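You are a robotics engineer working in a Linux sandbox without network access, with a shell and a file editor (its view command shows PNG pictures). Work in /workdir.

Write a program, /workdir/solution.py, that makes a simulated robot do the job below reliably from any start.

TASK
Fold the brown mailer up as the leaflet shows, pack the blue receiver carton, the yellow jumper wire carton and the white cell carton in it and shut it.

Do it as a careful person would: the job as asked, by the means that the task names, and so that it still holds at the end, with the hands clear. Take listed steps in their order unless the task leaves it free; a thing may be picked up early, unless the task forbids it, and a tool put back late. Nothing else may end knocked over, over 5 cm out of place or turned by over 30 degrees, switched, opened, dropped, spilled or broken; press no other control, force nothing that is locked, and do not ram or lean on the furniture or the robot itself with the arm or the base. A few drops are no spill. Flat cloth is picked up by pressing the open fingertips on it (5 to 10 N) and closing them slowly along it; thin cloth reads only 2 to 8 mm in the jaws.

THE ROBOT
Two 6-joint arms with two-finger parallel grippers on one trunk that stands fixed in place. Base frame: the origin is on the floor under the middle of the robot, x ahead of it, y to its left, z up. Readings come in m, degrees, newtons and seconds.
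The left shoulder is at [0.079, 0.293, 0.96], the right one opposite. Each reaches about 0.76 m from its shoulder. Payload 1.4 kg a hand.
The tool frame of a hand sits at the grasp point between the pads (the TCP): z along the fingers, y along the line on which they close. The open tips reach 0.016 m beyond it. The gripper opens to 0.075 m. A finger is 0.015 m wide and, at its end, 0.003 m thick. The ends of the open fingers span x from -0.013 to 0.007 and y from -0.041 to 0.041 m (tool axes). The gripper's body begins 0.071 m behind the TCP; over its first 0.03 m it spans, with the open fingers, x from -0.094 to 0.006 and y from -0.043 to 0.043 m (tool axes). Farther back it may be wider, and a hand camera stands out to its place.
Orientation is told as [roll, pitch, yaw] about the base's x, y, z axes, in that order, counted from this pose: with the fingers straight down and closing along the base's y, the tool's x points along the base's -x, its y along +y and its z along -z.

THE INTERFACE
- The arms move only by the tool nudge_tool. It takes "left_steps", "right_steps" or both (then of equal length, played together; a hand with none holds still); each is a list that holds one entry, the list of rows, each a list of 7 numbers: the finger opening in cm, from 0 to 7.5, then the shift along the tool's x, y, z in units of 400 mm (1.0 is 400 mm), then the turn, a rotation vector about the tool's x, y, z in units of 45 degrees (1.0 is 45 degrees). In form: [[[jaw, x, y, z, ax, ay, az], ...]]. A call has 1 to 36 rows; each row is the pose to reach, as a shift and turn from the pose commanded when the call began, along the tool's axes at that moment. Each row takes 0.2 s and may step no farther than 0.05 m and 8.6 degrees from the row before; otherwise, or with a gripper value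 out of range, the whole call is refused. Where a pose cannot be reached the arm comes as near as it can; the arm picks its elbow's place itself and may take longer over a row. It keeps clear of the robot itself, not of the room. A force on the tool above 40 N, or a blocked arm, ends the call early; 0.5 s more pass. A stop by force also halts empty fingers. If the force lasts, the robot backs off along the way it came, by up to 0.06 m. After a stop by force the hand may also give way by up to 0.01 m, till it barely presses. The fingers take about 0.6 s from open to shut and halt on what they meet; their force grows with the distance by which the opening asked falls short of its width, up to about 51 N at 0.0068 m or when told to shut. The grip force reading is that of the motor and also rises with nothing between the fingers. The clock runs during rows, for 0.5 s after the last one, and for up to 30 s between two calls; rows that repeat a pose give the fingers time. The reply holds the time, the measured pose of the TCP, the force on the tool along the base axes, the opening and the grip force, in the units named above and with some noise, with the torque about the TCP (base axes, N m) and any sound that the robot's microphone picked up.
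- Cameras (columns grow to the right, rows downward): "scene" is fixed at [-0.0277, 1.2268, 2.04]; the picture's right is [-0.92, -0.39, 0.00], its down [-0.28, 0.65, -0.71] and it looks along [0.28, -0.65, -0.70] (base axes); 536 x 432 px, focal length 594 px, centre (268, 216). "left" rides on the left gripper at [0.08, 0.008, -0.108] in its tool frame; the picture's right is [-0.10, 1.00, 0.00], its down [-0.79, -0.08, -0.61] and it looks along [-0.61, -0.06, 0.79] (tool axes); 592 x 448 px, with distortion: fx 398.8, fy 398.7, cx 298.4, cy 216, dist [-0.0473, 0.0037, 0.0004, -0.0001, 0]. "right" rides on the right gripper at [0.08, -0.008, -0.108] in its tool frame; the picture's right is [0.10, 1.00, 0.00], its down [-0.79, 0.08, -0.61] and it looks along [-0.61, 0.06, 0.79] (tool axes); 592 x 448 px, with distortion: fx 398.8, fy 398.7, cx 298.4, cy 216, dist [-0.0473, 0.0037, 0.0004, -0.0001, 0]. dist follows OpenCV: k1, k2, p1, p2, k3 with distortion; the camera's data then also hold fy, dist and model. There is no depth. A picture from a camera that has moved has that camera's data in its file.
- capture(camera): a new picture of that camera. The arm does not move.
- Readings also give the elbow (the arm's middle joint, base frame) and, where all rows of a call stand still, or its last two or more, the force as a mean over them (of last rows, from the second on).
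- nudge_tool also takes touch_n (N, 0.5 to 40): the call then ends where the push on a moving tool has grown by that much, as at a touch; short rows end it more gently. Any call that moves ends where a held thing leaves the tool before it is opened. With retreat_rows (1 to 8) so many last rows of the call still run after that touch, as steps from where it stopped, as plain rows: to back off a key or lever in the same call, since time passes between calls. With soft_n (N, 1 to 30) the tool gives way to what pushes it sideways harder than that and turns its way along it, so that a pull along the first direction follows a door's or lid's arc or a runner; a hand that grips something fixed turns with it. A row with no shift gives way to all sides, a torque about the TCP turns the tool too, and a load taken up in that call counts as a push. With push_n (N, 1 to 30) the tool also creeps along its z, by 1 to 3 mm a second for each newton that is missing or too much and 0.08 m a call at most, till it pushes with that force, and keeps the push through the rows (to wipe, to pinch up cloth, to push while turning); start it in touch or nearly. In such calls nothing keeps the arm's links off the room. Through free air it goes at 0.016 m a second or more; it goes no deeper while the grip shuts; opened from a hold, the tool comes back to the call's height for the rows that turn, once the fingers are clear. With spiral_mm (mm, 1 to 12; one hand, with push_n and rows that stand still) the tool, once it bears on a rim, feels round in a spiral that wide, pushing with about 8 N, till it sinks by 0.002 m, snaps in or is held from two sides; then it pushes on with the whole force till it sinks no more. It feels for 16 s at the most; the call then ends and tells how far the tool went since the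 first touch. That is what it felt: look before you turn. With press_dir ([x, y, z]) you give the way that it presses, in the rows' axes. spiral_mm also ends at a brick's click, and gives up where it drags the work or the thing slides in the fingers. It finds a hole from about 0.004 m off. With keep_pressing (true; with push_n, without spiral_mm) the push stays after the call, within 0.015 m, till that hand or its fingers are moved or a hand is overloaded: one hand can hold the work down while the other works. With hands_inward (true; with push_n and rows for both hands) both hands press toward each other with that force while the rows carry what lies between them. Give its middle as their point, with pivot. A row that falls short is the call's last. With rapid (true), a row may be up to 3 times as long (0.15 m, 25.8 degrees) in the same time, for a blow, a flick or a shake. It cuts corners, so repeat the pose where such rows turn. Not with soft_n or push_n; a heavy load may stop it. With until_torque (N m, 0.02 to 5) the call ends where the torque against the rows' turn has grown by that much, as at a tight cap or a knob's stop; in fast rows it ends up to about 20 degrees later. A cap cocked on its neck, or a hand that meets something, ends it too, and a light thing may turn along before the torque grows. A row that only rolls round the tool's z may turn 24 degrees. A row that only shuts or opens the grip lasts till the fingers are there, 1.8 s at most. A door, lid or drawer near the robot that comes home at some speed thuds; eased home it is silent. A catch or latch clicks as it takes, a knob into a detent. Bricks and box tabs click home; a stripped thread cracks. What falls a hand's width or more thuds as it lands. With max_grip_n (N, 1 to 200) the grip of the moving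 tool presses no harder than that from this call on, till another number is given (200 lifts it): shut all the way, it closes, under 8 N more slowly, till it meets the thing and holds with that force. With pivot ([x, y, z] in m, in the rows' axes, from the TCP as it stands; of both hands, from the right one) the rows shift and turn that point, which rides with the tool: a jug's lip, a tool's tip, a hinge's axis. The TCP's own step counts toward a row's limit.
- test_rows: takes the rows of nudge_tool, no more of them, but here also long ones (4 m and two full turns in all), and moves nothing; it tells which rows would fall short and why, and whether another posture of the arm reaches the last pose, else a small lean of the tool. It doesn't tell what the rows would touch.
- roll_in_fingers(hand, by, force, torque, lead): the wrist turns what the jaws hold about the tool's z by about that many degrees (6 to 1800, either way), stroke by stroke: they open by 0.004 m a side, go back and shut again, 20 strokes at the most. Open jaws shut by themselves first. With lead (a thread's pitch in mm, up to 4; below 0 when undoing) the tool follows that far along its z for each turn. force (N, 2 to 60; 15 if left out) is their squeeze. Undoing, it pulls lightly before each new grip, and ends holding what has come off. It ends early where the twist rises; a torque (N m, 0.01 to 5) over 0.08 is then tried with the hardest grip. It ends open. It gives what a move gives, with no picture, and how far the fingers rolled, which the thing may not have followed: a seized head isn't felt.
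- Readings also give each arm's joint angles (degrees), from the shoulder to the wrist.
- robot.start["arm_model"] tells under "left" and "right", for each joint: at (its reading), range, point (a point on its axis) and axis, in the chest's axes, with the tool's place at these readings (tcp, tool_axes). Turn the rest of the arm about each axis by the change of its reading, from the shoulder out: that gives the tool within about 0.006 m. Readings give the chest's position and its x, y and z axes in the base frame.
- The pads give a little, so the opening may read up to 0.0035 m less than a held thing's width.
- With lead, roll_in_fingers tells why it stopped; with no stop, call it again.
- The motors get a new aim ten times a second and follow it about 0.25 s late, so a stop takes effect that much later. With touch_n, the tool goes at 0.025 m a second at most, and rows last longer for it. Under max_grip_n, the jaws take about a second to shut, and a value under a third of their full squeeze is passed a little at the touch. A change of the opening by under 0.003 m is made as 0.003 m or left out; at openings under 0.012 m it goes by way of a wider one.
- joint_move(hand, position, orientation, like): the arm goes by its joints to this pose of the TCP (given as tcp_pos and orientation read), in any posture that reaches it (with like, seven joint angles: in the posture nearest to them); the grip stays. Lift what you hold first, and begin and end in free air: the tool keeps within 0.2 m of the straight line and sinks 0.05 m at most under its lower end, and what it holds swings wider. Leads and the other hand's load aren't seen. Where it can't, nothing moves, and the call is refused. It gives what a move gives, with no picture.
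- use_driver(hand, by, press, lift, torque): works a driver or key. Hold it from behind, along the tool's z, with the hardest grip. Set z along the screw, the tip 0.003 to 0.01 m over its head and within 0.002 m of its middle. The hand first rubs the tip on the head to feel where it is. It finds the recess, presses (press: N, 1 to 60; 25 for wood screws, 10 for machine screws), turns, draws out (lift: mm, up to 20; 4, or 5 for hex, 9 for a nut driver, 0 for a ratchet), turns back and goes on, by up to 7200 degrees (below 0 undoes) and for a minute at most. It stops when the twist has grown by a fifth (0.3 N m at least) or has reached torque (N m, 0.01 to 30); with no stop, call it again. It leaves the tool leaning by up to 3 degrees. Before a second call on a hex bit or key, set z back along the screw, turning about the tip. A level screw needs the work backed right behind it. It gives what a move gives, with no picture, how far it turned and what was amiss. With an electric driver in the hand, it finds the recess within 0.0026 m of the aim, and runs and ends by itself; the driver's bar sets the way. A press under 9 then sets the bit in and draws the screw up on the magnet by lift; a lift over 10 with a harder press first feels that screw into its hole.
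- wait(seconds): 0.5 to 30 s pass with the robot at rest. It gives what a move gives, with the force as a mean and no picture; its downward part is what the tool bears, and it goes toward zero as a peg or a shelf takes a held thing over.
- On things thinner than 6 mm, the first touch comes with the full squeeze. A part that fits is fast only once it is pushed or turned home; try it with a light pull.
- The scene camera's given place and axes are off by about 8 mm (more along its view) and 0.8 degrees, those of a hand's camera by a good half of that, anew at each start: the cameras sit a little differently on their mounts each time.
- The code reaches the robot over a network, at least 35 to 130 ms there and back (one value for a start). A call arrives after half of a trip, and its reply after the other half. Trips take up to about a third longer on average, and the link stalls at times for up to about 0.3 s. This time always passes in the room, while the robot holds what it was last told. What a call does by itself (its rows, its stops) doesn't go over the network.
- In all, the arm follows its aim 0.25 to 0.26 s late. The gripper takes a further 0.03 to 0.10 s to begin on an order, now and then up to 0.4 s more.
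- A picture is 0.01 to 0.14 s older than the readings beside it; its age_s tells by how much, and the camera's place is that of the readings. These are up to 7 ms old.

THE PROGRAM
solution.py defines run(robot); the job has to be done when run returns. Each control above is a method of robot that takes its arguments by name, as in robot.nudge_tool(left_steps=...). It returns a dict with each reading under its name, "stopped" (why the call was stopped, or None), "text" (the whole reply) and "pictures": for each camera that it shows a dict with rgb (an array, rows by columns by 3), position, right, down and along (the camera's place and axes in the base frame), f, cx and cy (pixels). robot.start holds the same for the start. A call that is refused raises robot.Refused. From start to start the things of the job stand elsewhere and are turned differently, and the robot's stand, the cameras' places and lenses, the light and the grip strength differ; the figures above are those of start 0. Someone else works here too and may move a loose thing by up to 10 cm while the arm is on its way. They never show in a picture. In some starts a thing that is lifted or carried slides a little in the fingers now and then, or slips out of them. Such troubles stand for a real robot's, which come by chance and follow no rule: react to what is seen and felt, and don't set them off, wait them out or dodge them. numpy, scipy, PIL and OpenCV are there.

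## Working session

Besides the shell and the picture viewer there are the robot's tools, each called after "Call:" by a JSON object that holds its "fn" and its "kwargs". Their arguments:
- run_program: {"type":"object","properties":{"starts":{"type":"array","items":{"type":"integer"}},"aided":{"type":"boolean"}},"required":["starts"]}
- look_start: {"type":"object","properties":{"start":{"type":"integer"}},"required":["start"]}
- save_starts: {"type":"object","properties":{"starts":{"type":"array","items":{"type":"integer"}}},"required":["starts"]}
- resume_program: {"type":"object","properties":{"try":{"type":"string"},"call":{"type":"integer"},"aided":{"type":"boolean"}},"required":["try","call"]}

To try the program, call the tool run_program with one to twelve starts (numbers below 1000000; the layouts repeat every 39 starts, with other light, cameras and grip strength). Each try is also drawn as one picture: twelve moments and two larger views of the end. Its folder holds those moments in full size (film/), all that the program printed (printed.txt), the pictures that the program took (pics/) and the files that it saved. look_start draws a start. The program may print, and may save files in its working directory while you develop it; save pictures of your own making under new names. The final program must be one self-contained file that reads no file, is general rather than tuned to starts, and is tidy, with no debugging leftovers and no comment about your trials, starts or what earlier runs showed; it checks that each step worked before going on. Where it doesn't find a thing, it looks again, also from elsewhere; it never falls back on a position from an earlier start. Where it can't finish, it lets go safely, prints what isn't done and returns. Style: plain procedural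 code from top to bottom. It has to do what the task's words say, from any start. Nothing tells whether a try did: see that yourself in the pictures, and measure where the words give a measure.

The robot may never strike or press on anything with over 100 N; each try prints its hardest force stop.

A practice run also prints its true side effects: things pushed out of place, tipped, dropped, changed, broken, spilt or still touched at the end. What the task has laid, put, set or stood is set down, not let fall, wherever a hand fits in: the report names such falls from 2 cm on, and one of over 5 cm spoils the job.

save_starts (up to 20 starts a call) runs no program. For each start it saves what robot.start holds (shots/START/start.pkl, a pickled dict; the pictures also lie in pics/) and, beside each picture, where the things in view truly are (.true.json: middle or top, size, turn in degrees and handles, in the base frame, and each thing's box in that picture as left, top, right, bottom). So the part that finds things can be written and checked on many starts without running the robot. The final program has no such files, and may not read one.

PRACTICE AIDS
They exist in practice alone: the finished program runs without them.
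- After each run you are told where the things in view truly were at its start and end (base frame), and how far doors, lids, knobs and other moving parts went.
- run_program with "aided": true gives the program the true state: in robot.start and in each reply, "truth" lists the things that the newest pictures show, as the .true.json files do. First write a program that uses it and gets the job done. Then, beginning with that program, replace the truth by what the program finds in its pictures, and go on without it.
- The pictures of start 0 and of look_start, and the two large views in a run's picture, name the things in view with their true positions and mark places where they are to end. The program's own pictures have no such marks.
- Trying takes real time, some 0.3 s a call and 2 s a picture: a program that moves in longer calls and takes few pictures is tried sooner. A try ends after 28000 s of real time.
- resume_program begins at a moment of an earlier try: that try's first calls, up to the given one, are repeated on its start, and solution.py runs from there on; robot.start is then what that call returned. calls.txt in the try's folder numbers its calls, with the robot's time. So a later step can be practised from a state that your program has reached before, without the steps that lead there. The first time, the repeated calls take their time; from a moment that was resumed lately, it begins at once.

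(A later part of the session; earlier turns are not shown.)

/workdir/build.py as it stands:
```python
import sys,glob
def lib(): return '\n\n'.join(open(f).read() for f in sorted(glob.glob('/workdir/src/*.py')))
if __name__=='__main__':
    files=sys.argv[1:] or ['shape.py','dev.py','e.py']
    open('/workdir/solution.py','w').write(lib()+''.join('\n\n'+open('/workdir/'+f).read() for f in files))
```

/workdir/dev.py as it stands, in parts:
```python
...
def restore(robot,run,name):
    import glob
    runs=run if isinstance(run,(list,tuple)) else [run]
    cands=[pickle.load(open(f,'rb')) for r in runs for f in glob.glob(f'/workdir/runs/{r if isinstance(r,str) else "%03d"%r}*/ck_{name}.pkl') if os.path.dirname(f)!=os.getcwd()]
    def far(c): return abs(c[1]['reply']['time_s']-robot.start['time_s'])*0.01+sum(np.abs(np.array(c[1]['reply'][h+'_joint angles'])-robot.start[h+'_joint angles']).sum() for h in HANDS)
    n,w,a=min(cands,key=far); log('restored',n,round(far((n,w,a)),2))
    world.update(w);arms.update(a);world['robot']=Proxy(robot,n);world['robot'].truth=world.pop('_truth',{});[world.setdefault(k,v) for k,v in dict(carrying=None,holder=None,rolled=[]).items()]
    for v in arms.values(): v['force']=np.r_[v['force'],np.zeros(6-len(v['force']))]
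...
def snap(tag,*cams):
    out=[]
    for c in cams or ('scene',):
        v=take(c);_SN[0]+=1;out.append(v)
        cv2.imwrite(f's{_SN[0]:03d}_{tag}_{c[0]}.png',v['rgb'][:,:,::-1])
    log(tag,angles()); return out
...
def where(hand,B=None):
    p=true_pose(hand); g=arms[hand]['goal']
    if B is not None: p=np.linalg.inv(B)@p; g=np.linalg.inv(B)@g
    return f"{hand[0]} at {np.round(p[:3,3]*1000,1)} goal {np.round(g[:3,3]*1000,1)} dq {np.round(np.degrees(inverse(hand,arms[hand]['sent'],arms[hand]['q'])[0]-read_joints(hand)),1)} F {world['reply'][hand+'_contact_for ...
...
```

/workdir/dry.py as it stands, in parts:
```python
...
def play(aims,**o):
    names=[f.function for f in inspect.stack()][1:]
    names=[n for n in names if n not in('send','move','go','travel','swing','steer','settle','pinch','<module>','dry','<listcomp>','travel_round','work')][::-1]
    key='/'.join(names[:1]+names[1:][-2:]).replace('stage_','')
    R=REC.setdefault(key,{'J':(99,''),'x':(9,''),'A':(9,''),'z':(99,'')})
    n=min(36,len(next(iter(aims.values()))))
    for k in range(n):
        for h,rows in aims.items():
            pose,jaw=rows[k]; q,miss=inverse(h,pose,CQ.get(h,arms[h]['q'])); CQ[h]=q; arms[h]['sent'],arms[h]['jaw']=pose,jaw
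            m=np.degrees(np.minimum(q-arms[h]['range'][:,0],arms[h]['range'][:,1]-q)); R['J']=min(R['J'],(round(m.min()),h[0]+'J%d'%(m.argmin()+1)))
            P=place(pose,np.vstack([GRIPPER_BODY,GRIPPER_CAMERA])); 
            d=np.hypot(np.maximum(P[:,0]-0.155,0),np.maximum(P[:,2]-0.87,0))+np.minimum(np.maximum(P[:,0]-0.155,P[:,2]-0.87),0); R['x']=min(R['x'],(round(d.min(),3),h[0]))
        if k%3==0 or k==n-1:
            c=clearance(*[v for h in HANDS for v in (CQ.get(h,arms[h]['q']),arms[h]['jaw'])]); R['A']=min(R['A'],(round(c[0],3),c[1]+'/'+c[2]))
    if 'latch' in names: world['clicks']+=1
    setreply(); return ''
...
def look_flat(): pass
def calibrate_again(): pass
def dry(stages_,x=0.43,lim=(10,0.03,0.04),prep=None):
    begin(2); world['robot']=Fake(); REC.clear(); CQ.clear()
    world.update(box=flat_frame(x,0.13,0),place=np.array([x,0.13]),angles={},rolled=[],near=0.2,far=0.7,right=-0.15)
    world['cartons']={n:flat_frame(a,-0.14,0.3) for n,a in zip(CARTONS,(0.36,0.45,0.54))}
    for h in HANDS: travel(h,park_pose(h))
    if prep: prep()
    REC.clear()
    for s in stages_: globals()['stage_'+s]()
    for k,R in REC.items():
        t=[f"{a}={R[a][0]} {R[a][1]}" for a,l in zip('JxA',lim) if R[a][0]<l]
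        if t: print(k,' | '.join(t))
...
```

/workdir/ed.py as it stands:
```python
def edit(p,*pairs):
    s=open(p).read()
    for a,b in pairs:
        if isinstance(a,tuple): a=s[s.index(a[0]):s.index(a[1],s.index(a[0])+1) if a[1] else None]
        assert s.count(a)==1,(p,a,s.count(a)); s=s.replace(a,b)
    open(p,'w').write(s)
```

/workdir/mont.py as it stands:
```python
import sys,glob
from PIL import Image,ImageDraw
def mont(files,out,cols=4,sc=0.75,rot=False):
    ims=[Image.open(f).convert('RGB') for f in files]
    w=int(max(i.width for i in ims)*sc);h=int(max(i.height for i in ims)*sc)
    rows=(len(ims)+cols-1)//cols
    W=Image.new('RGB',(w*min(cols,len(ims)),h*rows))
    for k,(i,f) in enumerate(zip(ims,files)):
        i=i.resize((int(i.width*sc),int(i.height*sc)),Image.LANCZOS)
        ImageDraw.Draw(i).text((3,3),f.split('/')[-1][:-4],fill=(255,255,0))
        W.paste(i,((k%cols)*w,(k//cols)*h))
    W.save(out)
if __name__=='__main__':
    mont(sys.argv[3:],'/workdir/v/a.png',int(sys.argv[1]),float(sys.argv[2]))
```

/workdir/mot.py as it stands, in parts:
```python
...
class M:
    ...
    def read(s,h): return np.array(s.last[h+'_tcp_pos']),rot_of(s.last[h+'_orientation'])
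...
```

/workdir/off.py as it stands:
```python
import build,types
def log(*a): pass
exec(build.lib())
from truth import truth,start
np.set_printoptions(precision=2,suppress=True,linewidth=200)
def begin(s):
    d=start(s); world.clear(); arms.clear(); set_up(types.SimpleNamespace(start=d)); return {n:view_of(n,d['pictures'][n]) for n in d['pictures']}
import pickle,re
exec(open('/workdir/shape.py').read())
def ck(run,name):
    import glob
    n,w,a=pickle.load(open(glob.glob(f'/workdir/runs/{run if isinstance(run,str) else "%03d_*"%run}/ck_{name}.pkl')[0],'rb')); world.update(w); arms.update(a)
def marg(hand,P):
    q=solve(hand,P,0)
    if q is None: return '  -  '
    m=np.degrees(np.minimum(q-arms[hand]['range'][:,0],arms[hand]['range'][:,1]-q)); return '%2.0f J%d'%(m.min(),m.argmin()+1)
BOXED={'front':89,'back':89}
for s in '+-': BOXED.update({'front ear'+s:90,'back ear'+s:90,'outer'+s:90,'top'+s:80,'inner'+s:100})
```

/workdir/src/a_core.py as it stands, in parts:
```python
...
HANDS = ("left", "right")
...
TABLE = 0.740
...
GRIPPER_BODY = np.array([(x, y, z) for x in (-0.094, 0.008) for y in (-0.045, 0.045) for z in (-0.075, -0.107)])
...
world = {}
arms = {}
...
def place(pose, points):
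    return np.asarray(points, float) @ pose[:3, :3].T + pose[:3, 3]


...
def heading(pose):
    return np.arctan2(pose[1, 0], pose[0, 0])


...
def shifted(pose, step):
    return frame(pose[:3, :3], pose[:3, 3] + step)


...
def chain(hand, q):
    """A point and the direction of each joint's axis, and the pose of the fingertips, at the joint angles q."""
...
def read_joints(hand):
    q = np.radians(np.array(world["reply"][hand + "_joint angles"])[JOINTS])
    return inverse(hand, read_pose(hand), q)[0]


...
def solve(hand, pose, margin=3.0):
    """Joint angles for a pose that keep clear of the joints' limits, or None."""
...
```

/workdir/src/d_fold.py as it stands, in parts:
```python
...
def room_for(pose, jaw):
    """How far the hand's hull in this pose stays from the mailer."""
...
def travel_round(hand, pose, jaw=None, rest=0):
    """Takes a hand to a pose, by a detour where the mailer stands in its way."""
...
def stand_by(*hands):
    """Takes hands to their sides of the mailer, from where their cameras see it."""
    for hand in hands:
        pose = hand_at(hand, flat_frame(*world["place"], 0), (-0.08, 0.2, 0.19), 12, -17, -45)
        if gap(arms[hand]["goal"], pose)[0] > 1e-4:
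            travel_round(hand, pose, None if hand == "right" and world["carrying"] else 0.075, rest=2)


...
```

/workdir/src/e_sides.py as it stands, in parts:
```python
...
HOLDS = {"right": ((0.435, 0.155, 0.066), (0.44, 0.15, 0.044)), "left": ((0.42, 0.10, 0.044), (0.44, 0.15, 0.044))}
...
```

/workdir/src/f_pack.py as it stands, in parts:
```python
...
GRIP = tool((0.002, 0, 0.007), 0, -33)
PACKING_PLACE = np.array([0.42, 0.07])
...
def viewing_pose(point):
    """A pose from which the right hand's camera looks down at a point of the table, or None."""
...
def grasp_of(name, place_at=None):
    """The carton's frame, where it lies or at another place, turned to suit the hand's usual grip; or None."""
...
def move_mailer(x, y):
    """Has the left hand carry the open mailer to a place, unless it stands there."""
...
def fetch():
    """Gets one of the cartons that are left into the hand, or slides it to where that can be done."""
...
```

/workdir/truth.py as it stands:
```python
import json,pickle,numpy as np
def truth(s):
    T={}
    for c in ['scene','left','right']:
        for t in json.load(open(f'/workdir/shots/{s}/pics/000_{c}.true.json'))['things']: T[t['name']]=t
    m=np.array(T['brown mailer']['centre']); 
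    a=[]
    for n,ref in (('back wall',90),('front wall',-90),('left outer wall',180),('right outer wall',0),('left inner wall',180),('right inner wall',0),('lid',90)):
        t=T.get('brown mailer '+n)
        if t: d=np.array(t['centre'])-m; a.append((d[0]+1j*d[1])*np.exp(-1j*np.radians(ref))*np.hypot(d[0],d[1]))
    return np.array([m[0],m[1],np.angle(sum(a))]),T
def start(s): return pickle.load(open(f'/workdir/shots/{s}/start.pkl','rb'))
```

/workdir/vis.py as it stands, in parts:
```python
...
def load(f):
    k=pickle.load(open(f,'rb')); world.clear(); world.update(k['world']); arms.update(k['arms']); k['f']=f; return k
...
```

```bash
cd /workdir && python3 - <<'E'
from ed import edit
edit('dry.py',("{'J':(99,''),'x':(9,''),'A':(9,''),'z':(99,'')}","{'J':(99,''),'x':(9,''),'A':(9,''),'E':(999,'')}"),
("            P=place(pose,np.vstack([GRIPPER_BODY","            R['E']=min(R['E'],(round(np.degrees(q[2])) if miss<1e-3 else -round(miss*1000),h[0]))\n            P=place(pose,np.vstack([GRIPPER_BODY"),
("lim=(10,0.03,0.04)","lim=(10,0.03,0.04,50)"),("zip('JxA',lim)","zip('JxAE',lim)"),
("def calibrate_again(): pass","""def calibrate_again(): return True
def find_cartons(*n):
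    for k in n: travel_round('right',viewing_pose(world['cartons'][k][:2,3]),0.075)
def spot_carton(view,name,middle,reach,floor=TABLE,least=0):
    return world['cartons'][name] if floor==TABLE else world['box']"""))
E
python3 dry.py 0.43; python3 - <<'E'
exec(open('/workdir/off.py').read())
begin(2)
for e in (2,10,20,30,40,50,60):
    p=chain('right',np.radians([0,60,e,0,90,0]))[0]; print(e,np.linalg.norm(p[3]-p[1]))
E
```

```text
back/raise_back_wall J=7 lJ4
front/raise_front_wall J=3 lJ4 | A=0.038 m5/body
right/fold_side/right_back_wall E=39 r
left/fold_back_ear/fold_flap E=47 l
packed/fetch/pick J=6 rJ4 | E=42 r
packed/pack/account_for J=0 rJ4 | E=34 r
packed/pack/spread J=7 rJ4 | E=44 r
packed/pack/gather J=7 rJ4 | E=42 r
tuck/crease_tuck J=9 rJ4
2 0.5136208649724174
10 0.5160525004382064
20 0.5155581035677009
30 0.5111420202502535
40 0.5028379126854429
50 0.49070908523062
60 0.47484801222971273
```

```bash
cd /workdir && cat > t2.py <<'E'
__name__='x'
exec(open('dry.py').read())
for hx,hy in ((0.435,0.155),(0.41,0.155),(0.41,0.135),(0.42,0.13),(0.395,0.15)):
    HOLDS['right']=((hx,hy,0.066),HOLDS['right'][1])
    def prep():
        world['angles'].update(back=75,front=83); stand_by(*HANDS)
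    print('==',hx,hy)
    try: dry(['right'],0.43,(14,0.04,0.05,60),prep)
    except Exception as e: print(repr(e))
E
python3 t2.py
```

```text
== 0.435 0.155
right/fold_side/right_back_wall E=39 r
== 0.41 0.155
right/fold_front_ear/fold_flap x=0.023 r
right/fold_side/right_back_wall E=57 r
== 0.41 0.135
right/fold_front_ear/fold_flap x=0.023 r
== 0.42 0.13
right/fold_front_ear/fold_flap x=0.033 r
right/fold_side/right_back_wall E=55 r
== 0.395 0.15
right/fold_front_ear/fold_flap x=0.008 r
right/fold_side/latch x=0.039 r
```

```bash
cd /workdir && ls runs/093_start29 | tr '\n' ' ' | sed 's/k0[0-9]*.pkl//g' | cut -c1-1500; echo; grep -n "picked" runs/09[0-3]*/log.txt | awk '{print $2,$3}' | tr '\n' ';'; sed -n '460,490p' runs/093_start29/calls.txt | tr '\n' ';'
```

```text
calls.txt ck_astride+.pkl ck_astride-.pkl ck_back.pkl ck_ears+.pkl ck_ears-.pkl ck_found.pkl ck_front.pkl ck_left.pkl ck_lifted+.pkl ck_lifted-.pkl ck_placed.pkl ck_right.pkl film film.png                                          log.txt pics printed.txt s001_carton_r.png s002_carton_r.png s003_carton_r.png s004_carton_r.png s005_look_r.png s005_look_s.png s006_look_r.png s006_look_s.png s007_look_r.png s007_look_s.png s008_look_r.png s008_look_s.png s009_look_r.png s009_look_s.png s010_raised_s.png s011_over_s.png s012_look_l.png s012_look_s.png s013_tipped_s.png s014_over_s.png s015_look_r.png s015_look_s.png s016_look_l.png s016_look_s.png s017_look_r.png s017_look_s.png s018_flap_s.png s019_look_r.png s019_look_s.png s020_flap_s.png s021_look_r.png s021_look_s.png s022_upright_s.png s023_look_r.png s023_look_s.png s024_look_r.png s024_look_s.png s025_r75_s.png s026_r155_s.png s027_look_r.png s027_look_s.png s028_look_l.png s028_look_s.png s029_flap_s.png s030_look_l.png s030_look_s.png s031_flap_s.png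 s032_look_l.png s032_look_s.png s033_look_l.png s033_look_s.png s034_r75_s.png s035_r155_s.png s036_look_l.png s036_look_s.png s037_look_l.png s037_look_s.png s038_carton_r.png s039_look_l.png s039_look_s.png s040_look_l.png s040_look_s.png s041_look_l.png s041_look_s.png s042_look_l.png s042_look_s.png s043_look_l.png s043_look_s.png s044_look_l.png s044_look_s.png s045_look_l.png s045_look_s.png s046_look_l.png s046_look_s.png s047_look_l.png s047_look_s.png s048_look_l.pn

white 0.0354;yellow 0.0374;blue 0.0411;blue 0.0412;yellow 0.0375;blue 0.041;white 0.0356;white 0.0355;yellow 0.037;blue 0.0411;yellow 0.0374;blue 0.0409;white 0.0357;yellow 0.0371;blue 0.0406;white 0.0351;white 0.0353;yellow 0.0371;blue 0.0409;yellow 0.0371;white 0.0351;yellow 0.0374;white 0.0355;blue 0.0406;blue 0.0406;yellow 0.0375;white 0.0353;yellow 0.0213;blue 0.0406;yellow 0.0374;white 0.0354;460 1157.2 s capture;461 1161.3 s nudge_tool;462 1164.4 s nudge_tool;463 1166.2 s nudge_tool;464 1167.5 s nudge_tool;465 1168.7 s nudge_tool;466 1169.9 s nudge_tool;467 1173.1 s nudge_tool;468 1175.0 s nudge_tool;469 1176.2 s nudge_tool;470 1177.4 s nudge_tool;471 1178.6 s nudge_tool;472 1179.8 s nudge_tool;473 1181.7 s nudge_tool;474 1183.1 s nudge_tool;475 1184.5 s nudge_tool;476 1186.2 s nudge_tool;477 1189.7 s nudge_tool;478 1189.8 s capture;479 1190.0 s capture;480 1193.9 s nudge_tool;481 1198.6 s nudge_tool;482 1200.1 s nudge_tool;483 1200.2 s capture;484 1201.9 s nudge_tool;485 1203.3 s nudge_tool;486 1204.6 s nudge_tool;487 1205.8 s nudge_tool;488 1207.0 s nudge_tool;489 1208.2 s nudge_tool;490 1209.4 s nudge_tool;
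```

```bash
cd /workdir && r=runs/093_start29; python3 mont.py 2 1.0 $r/s038_carton_r.png $r/s039_look_s.png; python3 - <<'E'
import pickle,glob
for k in ('k037','k038','k039'):
    d=pickle.load(open(f'/workdir/runs/093_start29/{k}.pkl','rb'))
    print(k,d['n'],[(n[:6],t['centre'],t['yaw'],t['tilt'],t['n']) for n,t in d['truth'].items() if 'carton' in n])
    print({n:p[:2,3].round(4) for n,p in d['world']['cartons'].items()})
E
sed -n '490,500p' runs/093_start29/calls.txt | tr '\n' ';'
```

```text
k037 479 [('blue r', [0.327, -0.177, 0.748], -70.0, 0, 479), ('yellow', [0.425, -0.146, 0.748], 1.0, 0, 479), ('white ', [0.539, -0.147, 0.749], -161.0, 0, 479)]
{'blue': array([ 0.3262, -0.1803]), 'yellow': array([ 0.4231, -0.1473]), 'white': array([ 0.5373, -0.1487])}
k038 483 [('blue r', [0.327, -0.177, 0.748], -70.0, 0, 483), ('yellow', [0.425, -0.146, 0.748], 1.0, 0, 483), ('white ', [0.539, -0.147, 0.749], -161.0, 0, 483)]
{'blue': array([ 0.3262, -0.1803]), 'yellow': array([ 0.4231, -0.1473]), 'white': array([ 0.5373, -0.1487])}
k039 501 [('blue r', [0.327, -0.177, 0.748], -70.0, 0, 501), ('yellow', [0.413, -0.15, 0.748], 2.0, 0, 501), ('white ', [0.539, -0.147, 0.749], -161.0, 0, 501)]
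{'blue': array([ 0.3262, -0.1803]), 'yellow': array([ 0.4284, -0.1442]), 'white': array([ 0.5373, -0.1487])}
490 1209.4 s nudge_tool;491 1210.7 s nudge_tool;492 1211.9 s nudge_tool;493 1213.1 s nudge_tool;494 1219.7 s nudge_tool;495 1220.5 s joint_move;496 1221.5 s joint_move;497 1222.8 s nudge_tool;498 1224.5 s nudge_tool;499 1227.6 s nudge_tool;500 1227.7 s capture;
```

View /workdir/v/a.png

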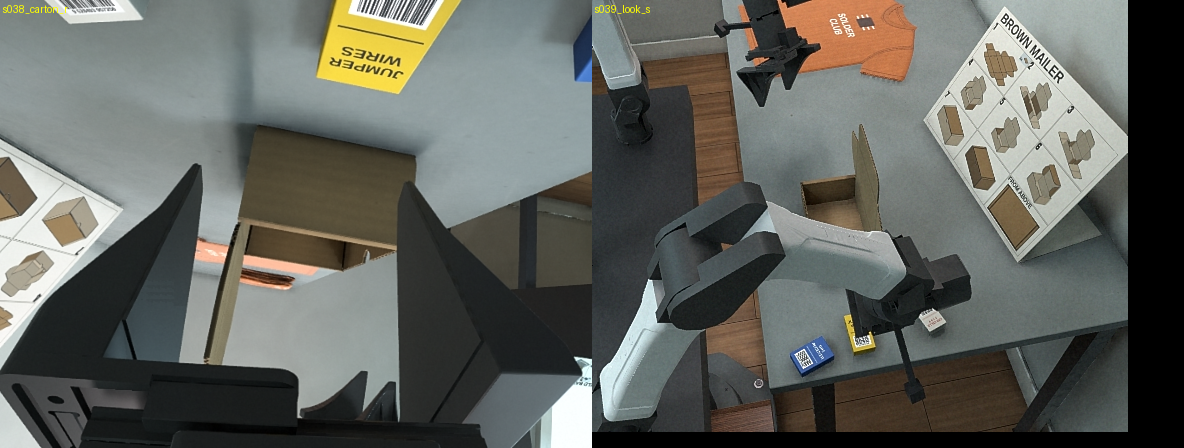

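```bash
cd /workdir && cat > t1.py <<'E'
exec(open('off.py').read())
d=pickle.load(open('runs/093_start29/k039.pkl','rb')); world.update(d['world']); arms.update(d['arms'])
c=grasp_of('yellow'); print(c[:3,3],np.degrees(heading(c)))
for up in (0,0.02,0.04,0.09):
    p=shifted(c@GRIP,up*Z); print(np.degrees(solve('right',p,0)), room_for(p,0.06))
print(np.degrees(arms['right']['range']).T)
E
python3 t1.py; cat > e.py <<'E'
@guarded
def run(robot):
    restore(robot,'093','left')
    global settle
    _s=settle
    def settle(*h,**k):
        _s(*h,**k); log(where(h[0]),np.degrees(read_joints(h[0])+arms[h[0]]['offset']).round(1),np.degrees(arms[h[0]]['q']).round(1)); snap('settled','scene',h[0]) if h[0]=='right' else 0
    move_mailer(*PACKING_PLACE); fetch()
E
python3 build.py
```

```text
[ 0.43 -0.14  0.74] 95.0
[ 13.84  42.52 100.51  31.26  57.44 -79.48] 0.039150581825229645
[ 13.84  39.87  99.73  34.68  57.44 -79.48] 0.03925736142995483
[ 13.84  37.43  98.61  38.24  57.44 -79.48] 0.039368551123142984
[ 13.84  32.36  94.29  47.64  57.44 -79.48] 0.052223688491213116
[[-148.  -88.    2.  -88.    2. -118.]
 [ 173.  118.  175.   88.  178.  118.]]
```

Call:
{"fn": "resume_program", "kwargs": {"try": "093_start29", "call": 460, "aided": true}}

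```text
start 29: the program ran to its end; ended at 1217 s after 39 calls; force stops 0; side effects: spare wires is still touched; picture: runs/094_start29/film.png
truly, at the start (base frame, m): brown mailer middle [0.444, 0.202, 0.741], turned 136.0 degrees; blue receiver carton middle [0.327, -0.177, 0.748], turned -70.0 degrees; brown mailer inside top [0.441, 0.199, 0.743], turned 136.0 degrees; yellow jumper wire carton middle [0.407, -0.099, 0.748], turned 5.0 degrees; white cell carton middle [0.527, -0.062, 0.749], turned -151.0 degrees; brown mailer right lid wing middle [0.253, 0.15, 0.741], turned to 0.0 degrees (shut 90.0, open 0.0); brown mailer right back ear middle [0.306, 0.218, 0.741], turned to 0.0 degrees (shut 90.0, open 0.0); brown mailer lid middle [0.327, 0.079, 0.741], turned to -0.0 degrees (shut 90.0, open 0.0); brown mailer back wall middle [0.385, 0.14, 0.741], turned to -0.0 degrees (shut 90.0, open 0.0); brown mailer tuck flap middle [0.272, 0.021, 0.741], turned to -0.0 degrees (shut 90.0, open 0.0); brown mailer right outer wall middle [0.356, 0.287, 0.741], turned to -0.0 degrees (shut 90.0, open 0.0); brown mailer right wall top middle [0.33, 0.311, 0.741], turned to 0.0 degrees (shut 90.0, open 0.0); brown mailer left lid wing middle [0.401, 0.008, 0.741], turned to 0.0 degrees (shut 90.0, open 0.0); brown mailer right inner wall middle [0.306, 0.334, 0.741], turned to 0.0 degrees (shut 90.0, open 0.0); brown mailer left back ear middle [0.467, 0.064, 0.741], turned to 0.0 degrees (shut 90.0, open 0.0); brown mailer right front ear middle [0.422, 0.34, 0.741], turned to -0.0 degrees (shut 90.0, open 0.0)
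truly, at the end (base frame, m): brown mailer middle [0.414, 0.07, 0.741], turned -90.0 degrees; blue receiver carton middle [0.327, -0.177, 0.748], turned -70.0 degrees; yellow jumper wire carton middle [0.418, -0.152, 0.748], turned 2.0 degrees; white cell carton middle [0.539, -0.147, 0.749], turned -161.0 degrees; brown mailer right outer wall middle [0.413, -0.021, 0.773], turned to 89.6 degrees (shut 90.0, open 0.0); brown mailer right inner wall middle [0.414, -0.014, 0.775], turned to 97.4 degrees (shut 90.0, open 0.0); brown mailer right wall top middle [0.414, -0.018, 0.805], turned to 81.8 degrees (shut 90.0, open 0.0); brown mailer right lid wing middle [0.468, -0.033, 0.857], turned to 0.9 degrees (shut 90.0, open 0.0); brown mailer back wall middle [0.468, 0.07, 0.773], turned to 89.4 degrees (shut 90.0, open 0.0); brown mailer front wall middle [0.36, 0.07, 0.773], turned to 89.3 degrees (shut 90.0, open 0.0); brown mailer lid middle [0.469, 0.07, 0.857], turned to -0.1 degrees (shut 90.0, open 0.0); brown mailer tuck flap middle [0.47, 0.07, 0.937], turned to 0.4 degrees (shut 90.0, open 0.0); brown mailer left inner wall middle [0.415, 0.154, 0.774], turned to 92.6 degrees (shut 90.0, open 0.0); brown mailer left wall top middle [0.415, 0.158, 0.805], turned to 86.7 degrees (shut 90.0, open 0.0); brown mailer left outer wall middle [0.415, 0.161, 0.773], turned to 89.6 degrees (shut 90.0, open 0.0); brown mailer left lid wing middle [0.47, 0.172, 0.857], turned to -0.7 degrees (shut 90.0, open 0.0)
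truly, parts that move: brown mailer right lid wing turns from 90 (shut) to 0 (open) degrees: 0 at the start, -1 to 1.3 on the way, 0.9 at the end; brown mailer right back ear turns from 90 (shut) to 0 (open) degrees: 0 at the start, -36.8 to 163.1 on the way, 89.5 at the end; brown mailer lid turns from 90 (shut) to 0 (open) degrees: -0 at the start, -3.9 to 9.7 on the way, -0.1 at the end; brown mailer back wall turns from 90 (shut) to 0 (open) degrees: -0 at the start, -0.1 to 149 on the way, 89.4 at the end; brown mailer tuck flap turns from 90 (shut) to 0 (open) degrees: -0 at the start, -0 to 4 on the way, 0.4 at the end; brown mailer right outer wall turns from 90 (shut) to 0 (open) degrees: -0 at the start, -0.1 to 90.4 on the way, 89.6 at the end; brown mailer right wall top turns from 90 (shut) to 0 (open) degrees: 0 at the start, 0 to 98.3 on the way, 81.8 at the end; brown mailer left lid wing turns from 90 (shut) to 0 (open) degrees: 0 at the start, -0.8 to 0.2 on the way, -0.7 at the end
```

```bash
cd /workdir && cut -c1-260 runs/094*/log.txt | tail -16; r=runs/094_start29; python3 mont.py 3 0.8 $(ls $r/s*settled_r.png) $(ls $r/s*settled_s.png | tail -1)
```

```text
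  File "solution.py", line 2231, in run
    try: f(robot)
         ~^^^^^^^
  File "solution.py", line 2268, in run
    move_mailer(*PACKING_PLACE); fetch()
                                 ~~~~~^^
  File "solution.py", line 1785, in fetch
    return pick(name)
  File "solution.py", line 1720, in pick
    check_grip()
    ~~~~~~~~~~^^
  File "solution.py", line 1699, in check_grip
    raise Hindered("the carton isn't in the hand")
<run_path>.Hindered: the carton isn't in the hand

fail bw=89 fw=89 liw=93 llwg=-1 low=90 lwt=87 rbe=90 riw=97 rlwg=1 row=90 rwt=82 | [0.414, 0.07, 0.741] -90.0 t0
```

View /workdir/v/a.png

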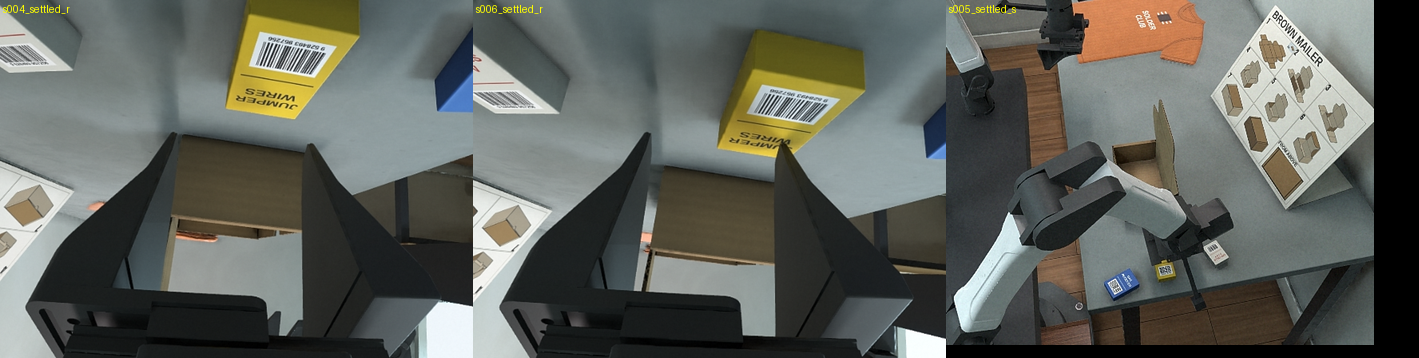

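```bash
cd /workdir && cut -c1-260 runs/094*/log.txt | head -16; python3 - <<'E'
exec(open('/workdir/off.py').read())
d=pickle.load(open('/workdir/runs/093_start29/k039.pkl','rb')); world.update(d['world']); arms.update(d['arms'])
for h in HANDS: print(h,np.degrees(arms[h]['offset']),arms[h]['shift']*1000)
E
```

```text
restored 460 0.2
l at [372.1 149.6 777.8] goal [371.4 149.5 778. ] dq [ 0.7 -1.4 -1.4  1.7  1.2 -1.1] F [-1.0, 0.5, -3.8] [ 11.7  23.7 128.3  18.2  50.9 -78.1] [ 11.7  23.8 128.   18.7  50.9 -78.3]
l at [362.3 116.4 780.2] goal [364.7 114.  782. ] dq [-0.  -0.9 -1.4  1.1 -0.8 -1.4] F [-0.6, -0.5, -4.1] [ 18.3  21.9 130.9  10.8  53.  -65.9] [ 18.7  21.8 130.6  10.8  53.1 -66.4]
  fit 0.9
look l   err [ 5.9 -0.8] -0.2 moved [ 3. -1.]
  carton yellow 0.51
carton yellow [ 0.428 -0.144  0.74 ] err [-2.2  1.4] 3.5
r at [ 434.8 -122.9  780.2] goal [ 427.7 -142.3  767. ] dq [-0.6  3.4  1.1  4.9  4.3 -1.3] F [-2.6, -0.3, 2.5] [ 14.   39.   99.8  32.5  52.2 -79.7] [ 13.9  39.8  99.9  34.6  57.4 -79.5]
settled bw=89 fw=89 lbe=90 lfe=90 liw=93 lwt=87 rbe=90 riw=97 rlwg=1 row=90 rwt=82 | [0.414, 0.07, 0.741] -90.0 t0
r at [ 440.6 -130.9  759.1] goal [ 427.7 -142.3  747. ] dq [-1.5  6.3  5.3 12.5 15.2 -1.3] F [3.2, 4.3, 14.3] [ 14.2  41.6  99.7  29.7  55.8 -79.1] [ 13.9  42.4 100.7  31.2  57.4 -79.5]
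settled bw=89 fw=89 lbe=90 liw=93 lwt=87 rbe=90 riw=97 rlwg=1 row=90 rwt=82 | [0.414, 0.07, 0.741] -90.0 t0
picked yellow 0.021
Traceback (most recent call last):
  File "solution.py", line 2231, in run
    try: f(robot)
         ~^^^^^^^
left [-0.41 -0.62  1.94 -0.79  1.05 -2.28] [ 8.72 -4.49  4.75]
right [-0.34 -0.3   0.64 -4.53 -1.38 -3.04] [-15.76  -0.35   2.59]
```

```bash
cd /workdir && cat > e.py <<'E'
@guarded
def run(robot):
    restore(robot,'093','left')
    global send
    _s=send
    def send(aims,**k):
        _s(aims,**k)
        if 'right' in aims: log(world['robot'].n,where('right'),np.degrees(read_joints('right')+arms['right']['offset']-arms['right']['q']).round(1),np.degrees(arms['right']['lead']).round(1),world['reply']['right_ft_torque'])
    move_mailer(*PACKING_PLACE); fetch()
E
python3 build.py
```

```text
(no output)
```

Call:
{"fn": "resume_program", "kwargs": {"try": "093_start29", "call": 460, "aided": true}}

```text
start 29: the program ran to its end; ended at 1219 s after 36 calls; force stops 0; side effects: spare wires is still touched; picture: runs/095_start29/film.png
truly, at the start (base frame, m): brown mailer middle [0.444, 0.202, 0.741], turned 136.0 degrees; blue receiver carton middle [0.327, -0.177, 0.748], turned -70.0 degrees; brown mailer inside top [0.441, 0.199, 0.743], turned 136.0 degrees; yellow jumper wire carton middle [0.407, -0.099, 0.748], turned 5.0 degrees; white cell carton middle [0.527, -0.062, 0.749], turned -151.0 degrees; brown mailer right lid wing middle [0.253, 0.15, 0.741], turned to 0.0 degrees (shut 90.0, open 0.0); brown mailer right back ear middle [0.306, 0.218, 0.741], turned to 0.0 degrees (shut 90.0, open 0.0); brown mailer lid middle [0.327, 0.079, 0.741], turned to -0.0 degrees (shut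 90.0, open 0.0); brown mailer back wall middle [0.385, 0.14, 0.741], turned to -0.0 degrees (shut 90.0, open 0.0); brown mailer tuck flap middle [0.272, 0.021, 0.741], turned to -0.0 degrees (shut 90.0, open 0.0); brown mailer right outer wall middle [0.356, 0.287, 0.741], turned to -0.0 degrees (shut 90.0, open 0.0); brown mailer right wall top middle [0.33, 0.311, 0.741], turned to 0.0 degrees (shut 90.0, open 0.0); brown mailer left lid wing middle [0.401, 0.008, 0.741], turned to 0.0 degrees (shut 90.0, open 0.0); brown mailer right inner wall middle [0.306, 0.334, 0.741], turned to 0.0 degrees (shut 90.0, open 0.0); brown mailer left back ear middle [0.467, 0.064, 0.741], turned to 0.0 degrees (shut 90.0, open 0.0); brown mailer right front ear middle [0.422, 0.34, 0.741], turned to -0.0 degrees (shut 90.0, open 0.0)
truly, at the end (base frame, m): brown mailer middle [0.417, 0.07, 0.741], turned -91.0 degrees; blue receiver carton middle [0.327, -0.177, 0.748], turned -70.0 degrees; yellow jumper wire carton middle [0.418, -0.153, 0.748], turned 1.0 degrees; white cell carton middle [0.539, -0.147, 0.749], turned -161.0 degrees; brown mailer right outer wall middle [0.416, -0.021, 0.773], turned to 89.6 degrees (shut 90.0, open 0.0); brown mailer right inner wall middle [0.416, -0.014, 0.775], turned to 97.4 degrees (shut 90.0, open 0.0); brown mailer right wall top middle [0.416, -0.017, 0.805], turned to 81.8 degrees (shut 90.0, open 0.0); brown mailer right lid wing middle [0.47, -0.033, 0.857], turned to 0.9 degrees (shut 90.0, open 0.0); brown mailer back wall middle [0.471, 0.07, 0.773], turned to 89.4 degrees (shut 90.0, open 0.0); brown mailer front wall middle [0.363, 0.071, 0.773], turned to 89.2 degrees (shut 90.0, open 0.0); brown mailer lid middle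 [0.472, 0.07, 0.857], turned to -0.0 degrees (shut 90.0, open 0.0); brown mailer tuck flap middle [0.473, 0.069, 0.937], turned to 0.4 degrees (shut 90.0, open 0.0); brown mailer left inner wall middle [0.418, 0.154, 0.774], turned to 92.6 degrees (shut 90.0, open 0.0); brown mailer left wall top middle [0.418, 0.158, 0.805], turned to 86.7 degrees (shut 90.0, open 0.0); brown mailer left outer wall middle [0.418, 0.161, 0.773], turned to 89.6 degrees (shut 90.0, open 0.0); brown mailer left lid wing middle [0.474, 0.172, 0.857], turned to -0.7 degrees (shut 90.0, open 0.0)
truly, parts that move: brown mailer right lid wing turns from 90 (shut) to 0 (open) degrees: 0 at the start, 0 to 0.9 on the way, 0.9 at the end; brown mailer right back ear turns from 90 (shut) to 0 (open) degrees: 0 at the start, 0 to 89.5 on the way, 89.5 at the end; brown mailer lid turns from 90 (shut) to 0 (open) degrees: -0 at the start, -0 to -0 on the way, -0 at the end; brown mailer back wall turns from 90 (shut) to 0 (open) degrees: -0 at the start, -0 to 89.4 on the way, 89.4 at the end; brown mailer tuck flap turns from 90 (shut) to 0 (open) degrees: -0 at the start, -0 to 0.4 on the way, 0.4 at the end; brown mailer right outer wall turns from 90 (shut) to 0 (open) degrees: -0 at the start, -0 to 89.6 on the way, 89.6 at the end; brown mailer right wall top turns from 90 (shut) to 0 (open) degrees: 0 at the start, 0 to 81.8 on the way, 81.8 at the end; brown mailer left lid wing turns from 90 (shut) to 0 (open) degrees: 0 at the start, -0.7 to 0 on the way, -0.7 at the end
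```

```bash
cd /workdir && cut -c1-260 runs/095*/log.txt | head -22
```

```text
restored 460 0.2
461 r at [ 258.6 -354.8  915.3] goal [ 250. -360.  930.] dq [ 3.4 -0.  -3.3  7.4  8.6  2.8] F [5.2, -0.5, 1.6] [-3.8 -1.6  4.2 -6.1 -7.6 -3.8] [-0.4 -1.5  1.1  1.3  1.1 -1. ] [0.08, -0.08, -0.06]
  fit 0.9
look l   err [ 6.  -0.7] -0.1 moved [ 6. -0.]
480 r at [ 437.2 -129.3  860.1] goal [ 423.  -145.3  837. ] dq [ 1.   4.1 -2.4  3.3  4.2 -1.7] F [-7.2, -0.6, 0.3] [-0.5 -2.8  1.1 -4.6 -5.3  0.6] [ 0.4  1.5 -1.1 -1.3 -1.1 -1. ] [-0.11, 0.12, -0.07]
481 r at [ 443.1 -121.4  810.2] goal [ 423.  -145.3  787. ] dq [ 0.2  3.3  0.9  3.6  4.4 -1.1] F [1.4, -1.2, 1.8] [ 0.3 -2.  -0.  -4.9 -5.5  0.1] [ 0.4  1.5  1.1 -1.3 -1.1 -1. ] [-0.11, 0.07, 0.04]
  carton yellow 0.51
carton yellow [ 0.428 -0.145  0.74 ] err [-2.1  0.9] 3.5
483 r at [ 443.7 -118.9  787.7] goal [ 427.7 -142.8  767. ] dq [ 0.1  2.9  1.   2.7  4.6 -1.7] F [-1.9, -1.5, 1.2] [ 0.3 -1.6 -0.1 -4.  -5.6  0.7] [ 0.4  1.5  1.1 -1.3 -1.1 -1. ] [-0.12, 0.13, -0.08]
484 r at [ 433.9 -134.8  770.1] goal [ 427.7 -142.8  767. ] dq [-0.5  3.   0.7  4.4  6.3 -1.1] F [-4.8, -0.4, 0.2] [ 0.1 -0.  -0.1 -1.7 -1.7 -0.6] [-0.4  3.1  0.9  2.7  4.6 -1.7] [0.1, 0.01, -0.06]
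485 r at [ 429.3 -141.4  767.9] goal [ 427.7 -142.8  767. ] dq [-0.5  2.4  0.5  4.9  6.6  0.1] F [-2.6, 0.4, 0.1] [ 0.  -0.  -0.  -0.5 -0.2  0.8] [-0.5  2.5  0.7  4.4  6.3  0.9] [0.1, -0.07, 0.03]
486 r at [ 426.6 -143.2  767.1] goal [ 427.7 -142.8  767. ] dq [-0.5  1.8  0.5  4.5  6.3 -1. ] F [-1.9, -0.2, 0.3] [ 0.1 -0.  -0.1  0.4  0.2  0.1] [-0.4  2.   0.6  4.9  6.6 -0.9] [0.06, 0.01, -0.06]
487 r at [ 440.8 -122.5  776.2] goal [ 427.7 -142.8  767. ] dq [-0.4  1.5  0.4  3.   4.4 -1.1] F [0.7, 0.3, -1.2] [ 0.  -0.1 -0.1 -4.1 -5.3  0.1] [-0.3  1.6  0.4 -1.1 -0.9 -1. ] [-0.06, 0.11, -0.02]
488 r at [ 452.6 -117.9  773.7] goal [ 427.7 -142.8  747. ] dq [-0.6  3.4  1.7  3.1  4.4 -1.2] F [0.3, 0.6, 2.7] [ 0.3 -2.1 -0.8 -4.4 -5.3  0.2] [-0.3  1.5  1.1 -1.3 -0.9 -1. ] [-0.08, 0.04, 0.03]
489 r at [ 445.3 -124.7  761.3] goal [ 427.7 -142.8  747. ] dq [-0.8  4.2  2.3  6.6  8.4 -1.2] F [0.8, 0.7, 5.7] [ 0.2 -0.8 -0.6 -3.5 -4.   0.1] [-0.6  3.5  1.9  3.1  4.4 -1.2] [0.09, -0.01, -0.02]
490 r at [ 443.3 -126.4  760.2] goal [ 427.7 -142.8  747. ] dq [-1.   4.9  3.   9.4 11.8 -1. ] F [-1.1, 1.2, 9.0] [ 0.2 -0.7 -0.8 -2.7 -3.4  0.1] [-0.8  4.4  2.4  6.6  8.4 -0.9] [0.16, 0.06, -0.08]
491 r at [ 438.7 -131.6  759. ] goal [ 427.7 -142.8  747. ] dq [-1.3  5.6  4.2 10.  13.7 -0.7] F [-0.1, 2.3, 12.0] [ 0.3 -0.7 -1.2 -0.6 -1.9 -0. ] [-1.   5.1  3.2  9.4 11.8 -0.8] [0.21, 0.11, -0.1]
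492 r at [ 437.5 -133.7  758.6] goal [ 427.7 -142.8  747. ] dq [-1.5  6.4  5.3 10.4 15.3 -0.6] F [3.5, 3.3, 14.9] [ 0.2 -0.8 -1.1 -0.3 -1.6 -0. ] [-1.3  5.8  4.4 10.  13.7 -0.6] [0.28, 0.15, 0.0]
493 r at [ 422.4 -136.3  757.2] goal [ 427.7 -142.8  747. ] dq [-1.8  6.4  5.3  7.  15.1 -1.1] F [1.1, 2.7, 17.2] [ 0.5 -0.8 -1.   3.  -1.4  0.5] [-1.3  5.8  4.4 10.  13.7 -0.6] [0.27, 0.04, -0.02]
picked yellow 0.0241
Traceback (most recent call last):
  File "solution.py", line 2231, in run
```

```bash
cd /workdir && sed -n '434,448p' runs/093_start29/calls.txt | tr '\n' ';'; grep -n "!" runs/093_start29/log.txt | cut -c1-400 | head; grep -h "left the tool" runs/09*/log.txt runs/08*/log.txt | cut -c1-250 | head -20; grep -i refus runs/09*/calls.txt | head
```

```text
434 1117.8 s nudge_tool;435 1118.8 s nudge_tool;436 1119.9 s nudge_tool;437 1120.0 s capture;438 1121.9 s nudge_tool;439 1122.7 s joint_move;440 1123.8 s nudge_tool;441 1124.6 s joint_move;442 1125.4 s nudge_tool;443 1126.7 s nudge_tool;444 1127.9 s nudge_tool;445 1129.8 s nudge_tool;446 1131.0 s nudge_tool;447 1132.4 s nudge_tool;448 1133.9 s nudge_tool;83:  ! 336  heard: click, click
107:  ! 438 stopped in row 3 (left hand): the held thing left the tool; the commanded pose is now the measured one stopped in row 3 (left hand): the held thing left the tool; the commanded pose is now the measured one
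108:  ! 441 stopped (left hand): the held thing left the tool; the commanded pose is now the measured one stopped (left hand): the held thing left the tool; the commanded pose is now the measured one
114:  ! 453  heard: click, click
  ! 304 stopped in row 3 (right hand): the held thing left the tool; the commanded pose is now the measured one stopped in row 3 (right hand): the held thing left the tool; the commanded pose is now the measured one
  ! 309 stopped in row 3 (right hand): the held thing left the tool; the commanded pose is now the measured one stopped in row 3 (right hand): the held thing left the tool; the commanded pose is now the measured one
  ! 290 stopped in row 3 (right hand): the held thing left the tool; the commanded pose is now the measured one stopped in row 3 (right hand): the held thing left the tool; the commanded pose is now the measured one
  ! 291 stopped in row 3 (right hand): the held thing left the tool; the commanded pose is now the measured one stopped in row 3 (right hand): the held thing left the tool; the commanded pose is now the measured one
  ! 335 stopped in row 3 (right hand): the held thing left the tool; the commanded pose is now the measured one stopped in row 3 (right hand): the held thing left the tool; the commanded pose is now the measured one
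  ! 340 stopped in row 3 (right hand): the held thing left the tool; the commanded pose is now the measured one stopped in row 3 (right hand): the held thing left the tool; the commanded pose is now the measured one
  ! 328 stopped in row 3 (right hand): the held thing left the tool; the commanded pose is now the measured one stopped in row 3 (right hand): the held thing left the tool; the commanded pose is now the measured one
  ! 450 stopped in row 3 (left hand): the held thing left the tool; the commanded pose is now the measured one stopped in row 3 (left hand): the held thing left the tool; the commanded pose is now the measured one
  ! 317 stopped in row 3 (right hand): the held thing left the tool; the commanded pose is now the measured one stopped in row 3 (right hand): the held thing left the tool; the commanded pose is now the measured one
  ! 322 stopped in row 3 (right hand): the held thing left the tool; the commanded pose is now the measured one stopped in row 3 (right hand): the held thing left the tool; the commanded pose is now the measured one
  ! 327 stopped in row 2 (right hand): the held thing left the tool; the commanded pose is now the measured one stopped in row 2 (right hand): the held thing left the tool; the commanded pose is now the measured one
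  ! 266 stopped in row 3 (right hand): the held thing left the tool; the commanded pose is now the measured one stopped in row 3 (right hand): the held thing left the tool; the commanded pose is now the measured one
  ! 271 stopped in row 3 (right hand): the held thing left the tool; the commanded pose is now the measured one stopped in row 3 (right hand): the held thing left the tool; the commanded pose is now the measured one
  ! 296 stopped in row 3 (right hand): the held thing left the tool; the commanded pose is now the measured one stopped in row 3 (right hand): the held thing left the tool; the commanded pose is now the measured one
  ! 270 stopped in row 3 (right hand): the held thing left the tool; the commanded pose is now the measured one stopped in row 3 (right hand): the held thing left the tool; the commanded pose is now the measured one
  ! 438 stopped in row 3 (left hand): the held thing left the tool; the commanded pose is now the measured one stopped in row 3 (left hand): the held thing left the tool; the commanded pose is now the measured one
  ! 441 stopped (left hand): the held thing left the tool; the commanded pose is now the measured one stopped (left hand): the held thing left the tool; the commanded pose is now the measured one
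  ! 301 stopped in row 3 (right hand): the held thing left the tool; the commanded pose is now the measured one stopped in row 3 (right hand): the held thing left the tool; the commanded pose is now the measured one
  ! 306 stopped in row 3 (right hand): the held thing left the tool; the commanded pose is now the measured one stopped in row 3 (right hand): the held thing left the tool; the commanded pose is now the measured one
  ! 423 stopped in row 3 (left hand): the held thing left the tool; the commanded pose is now the measured one stopped in row 3 (left hand): the held thing left the tool; the commanded pose is now the measured one
```

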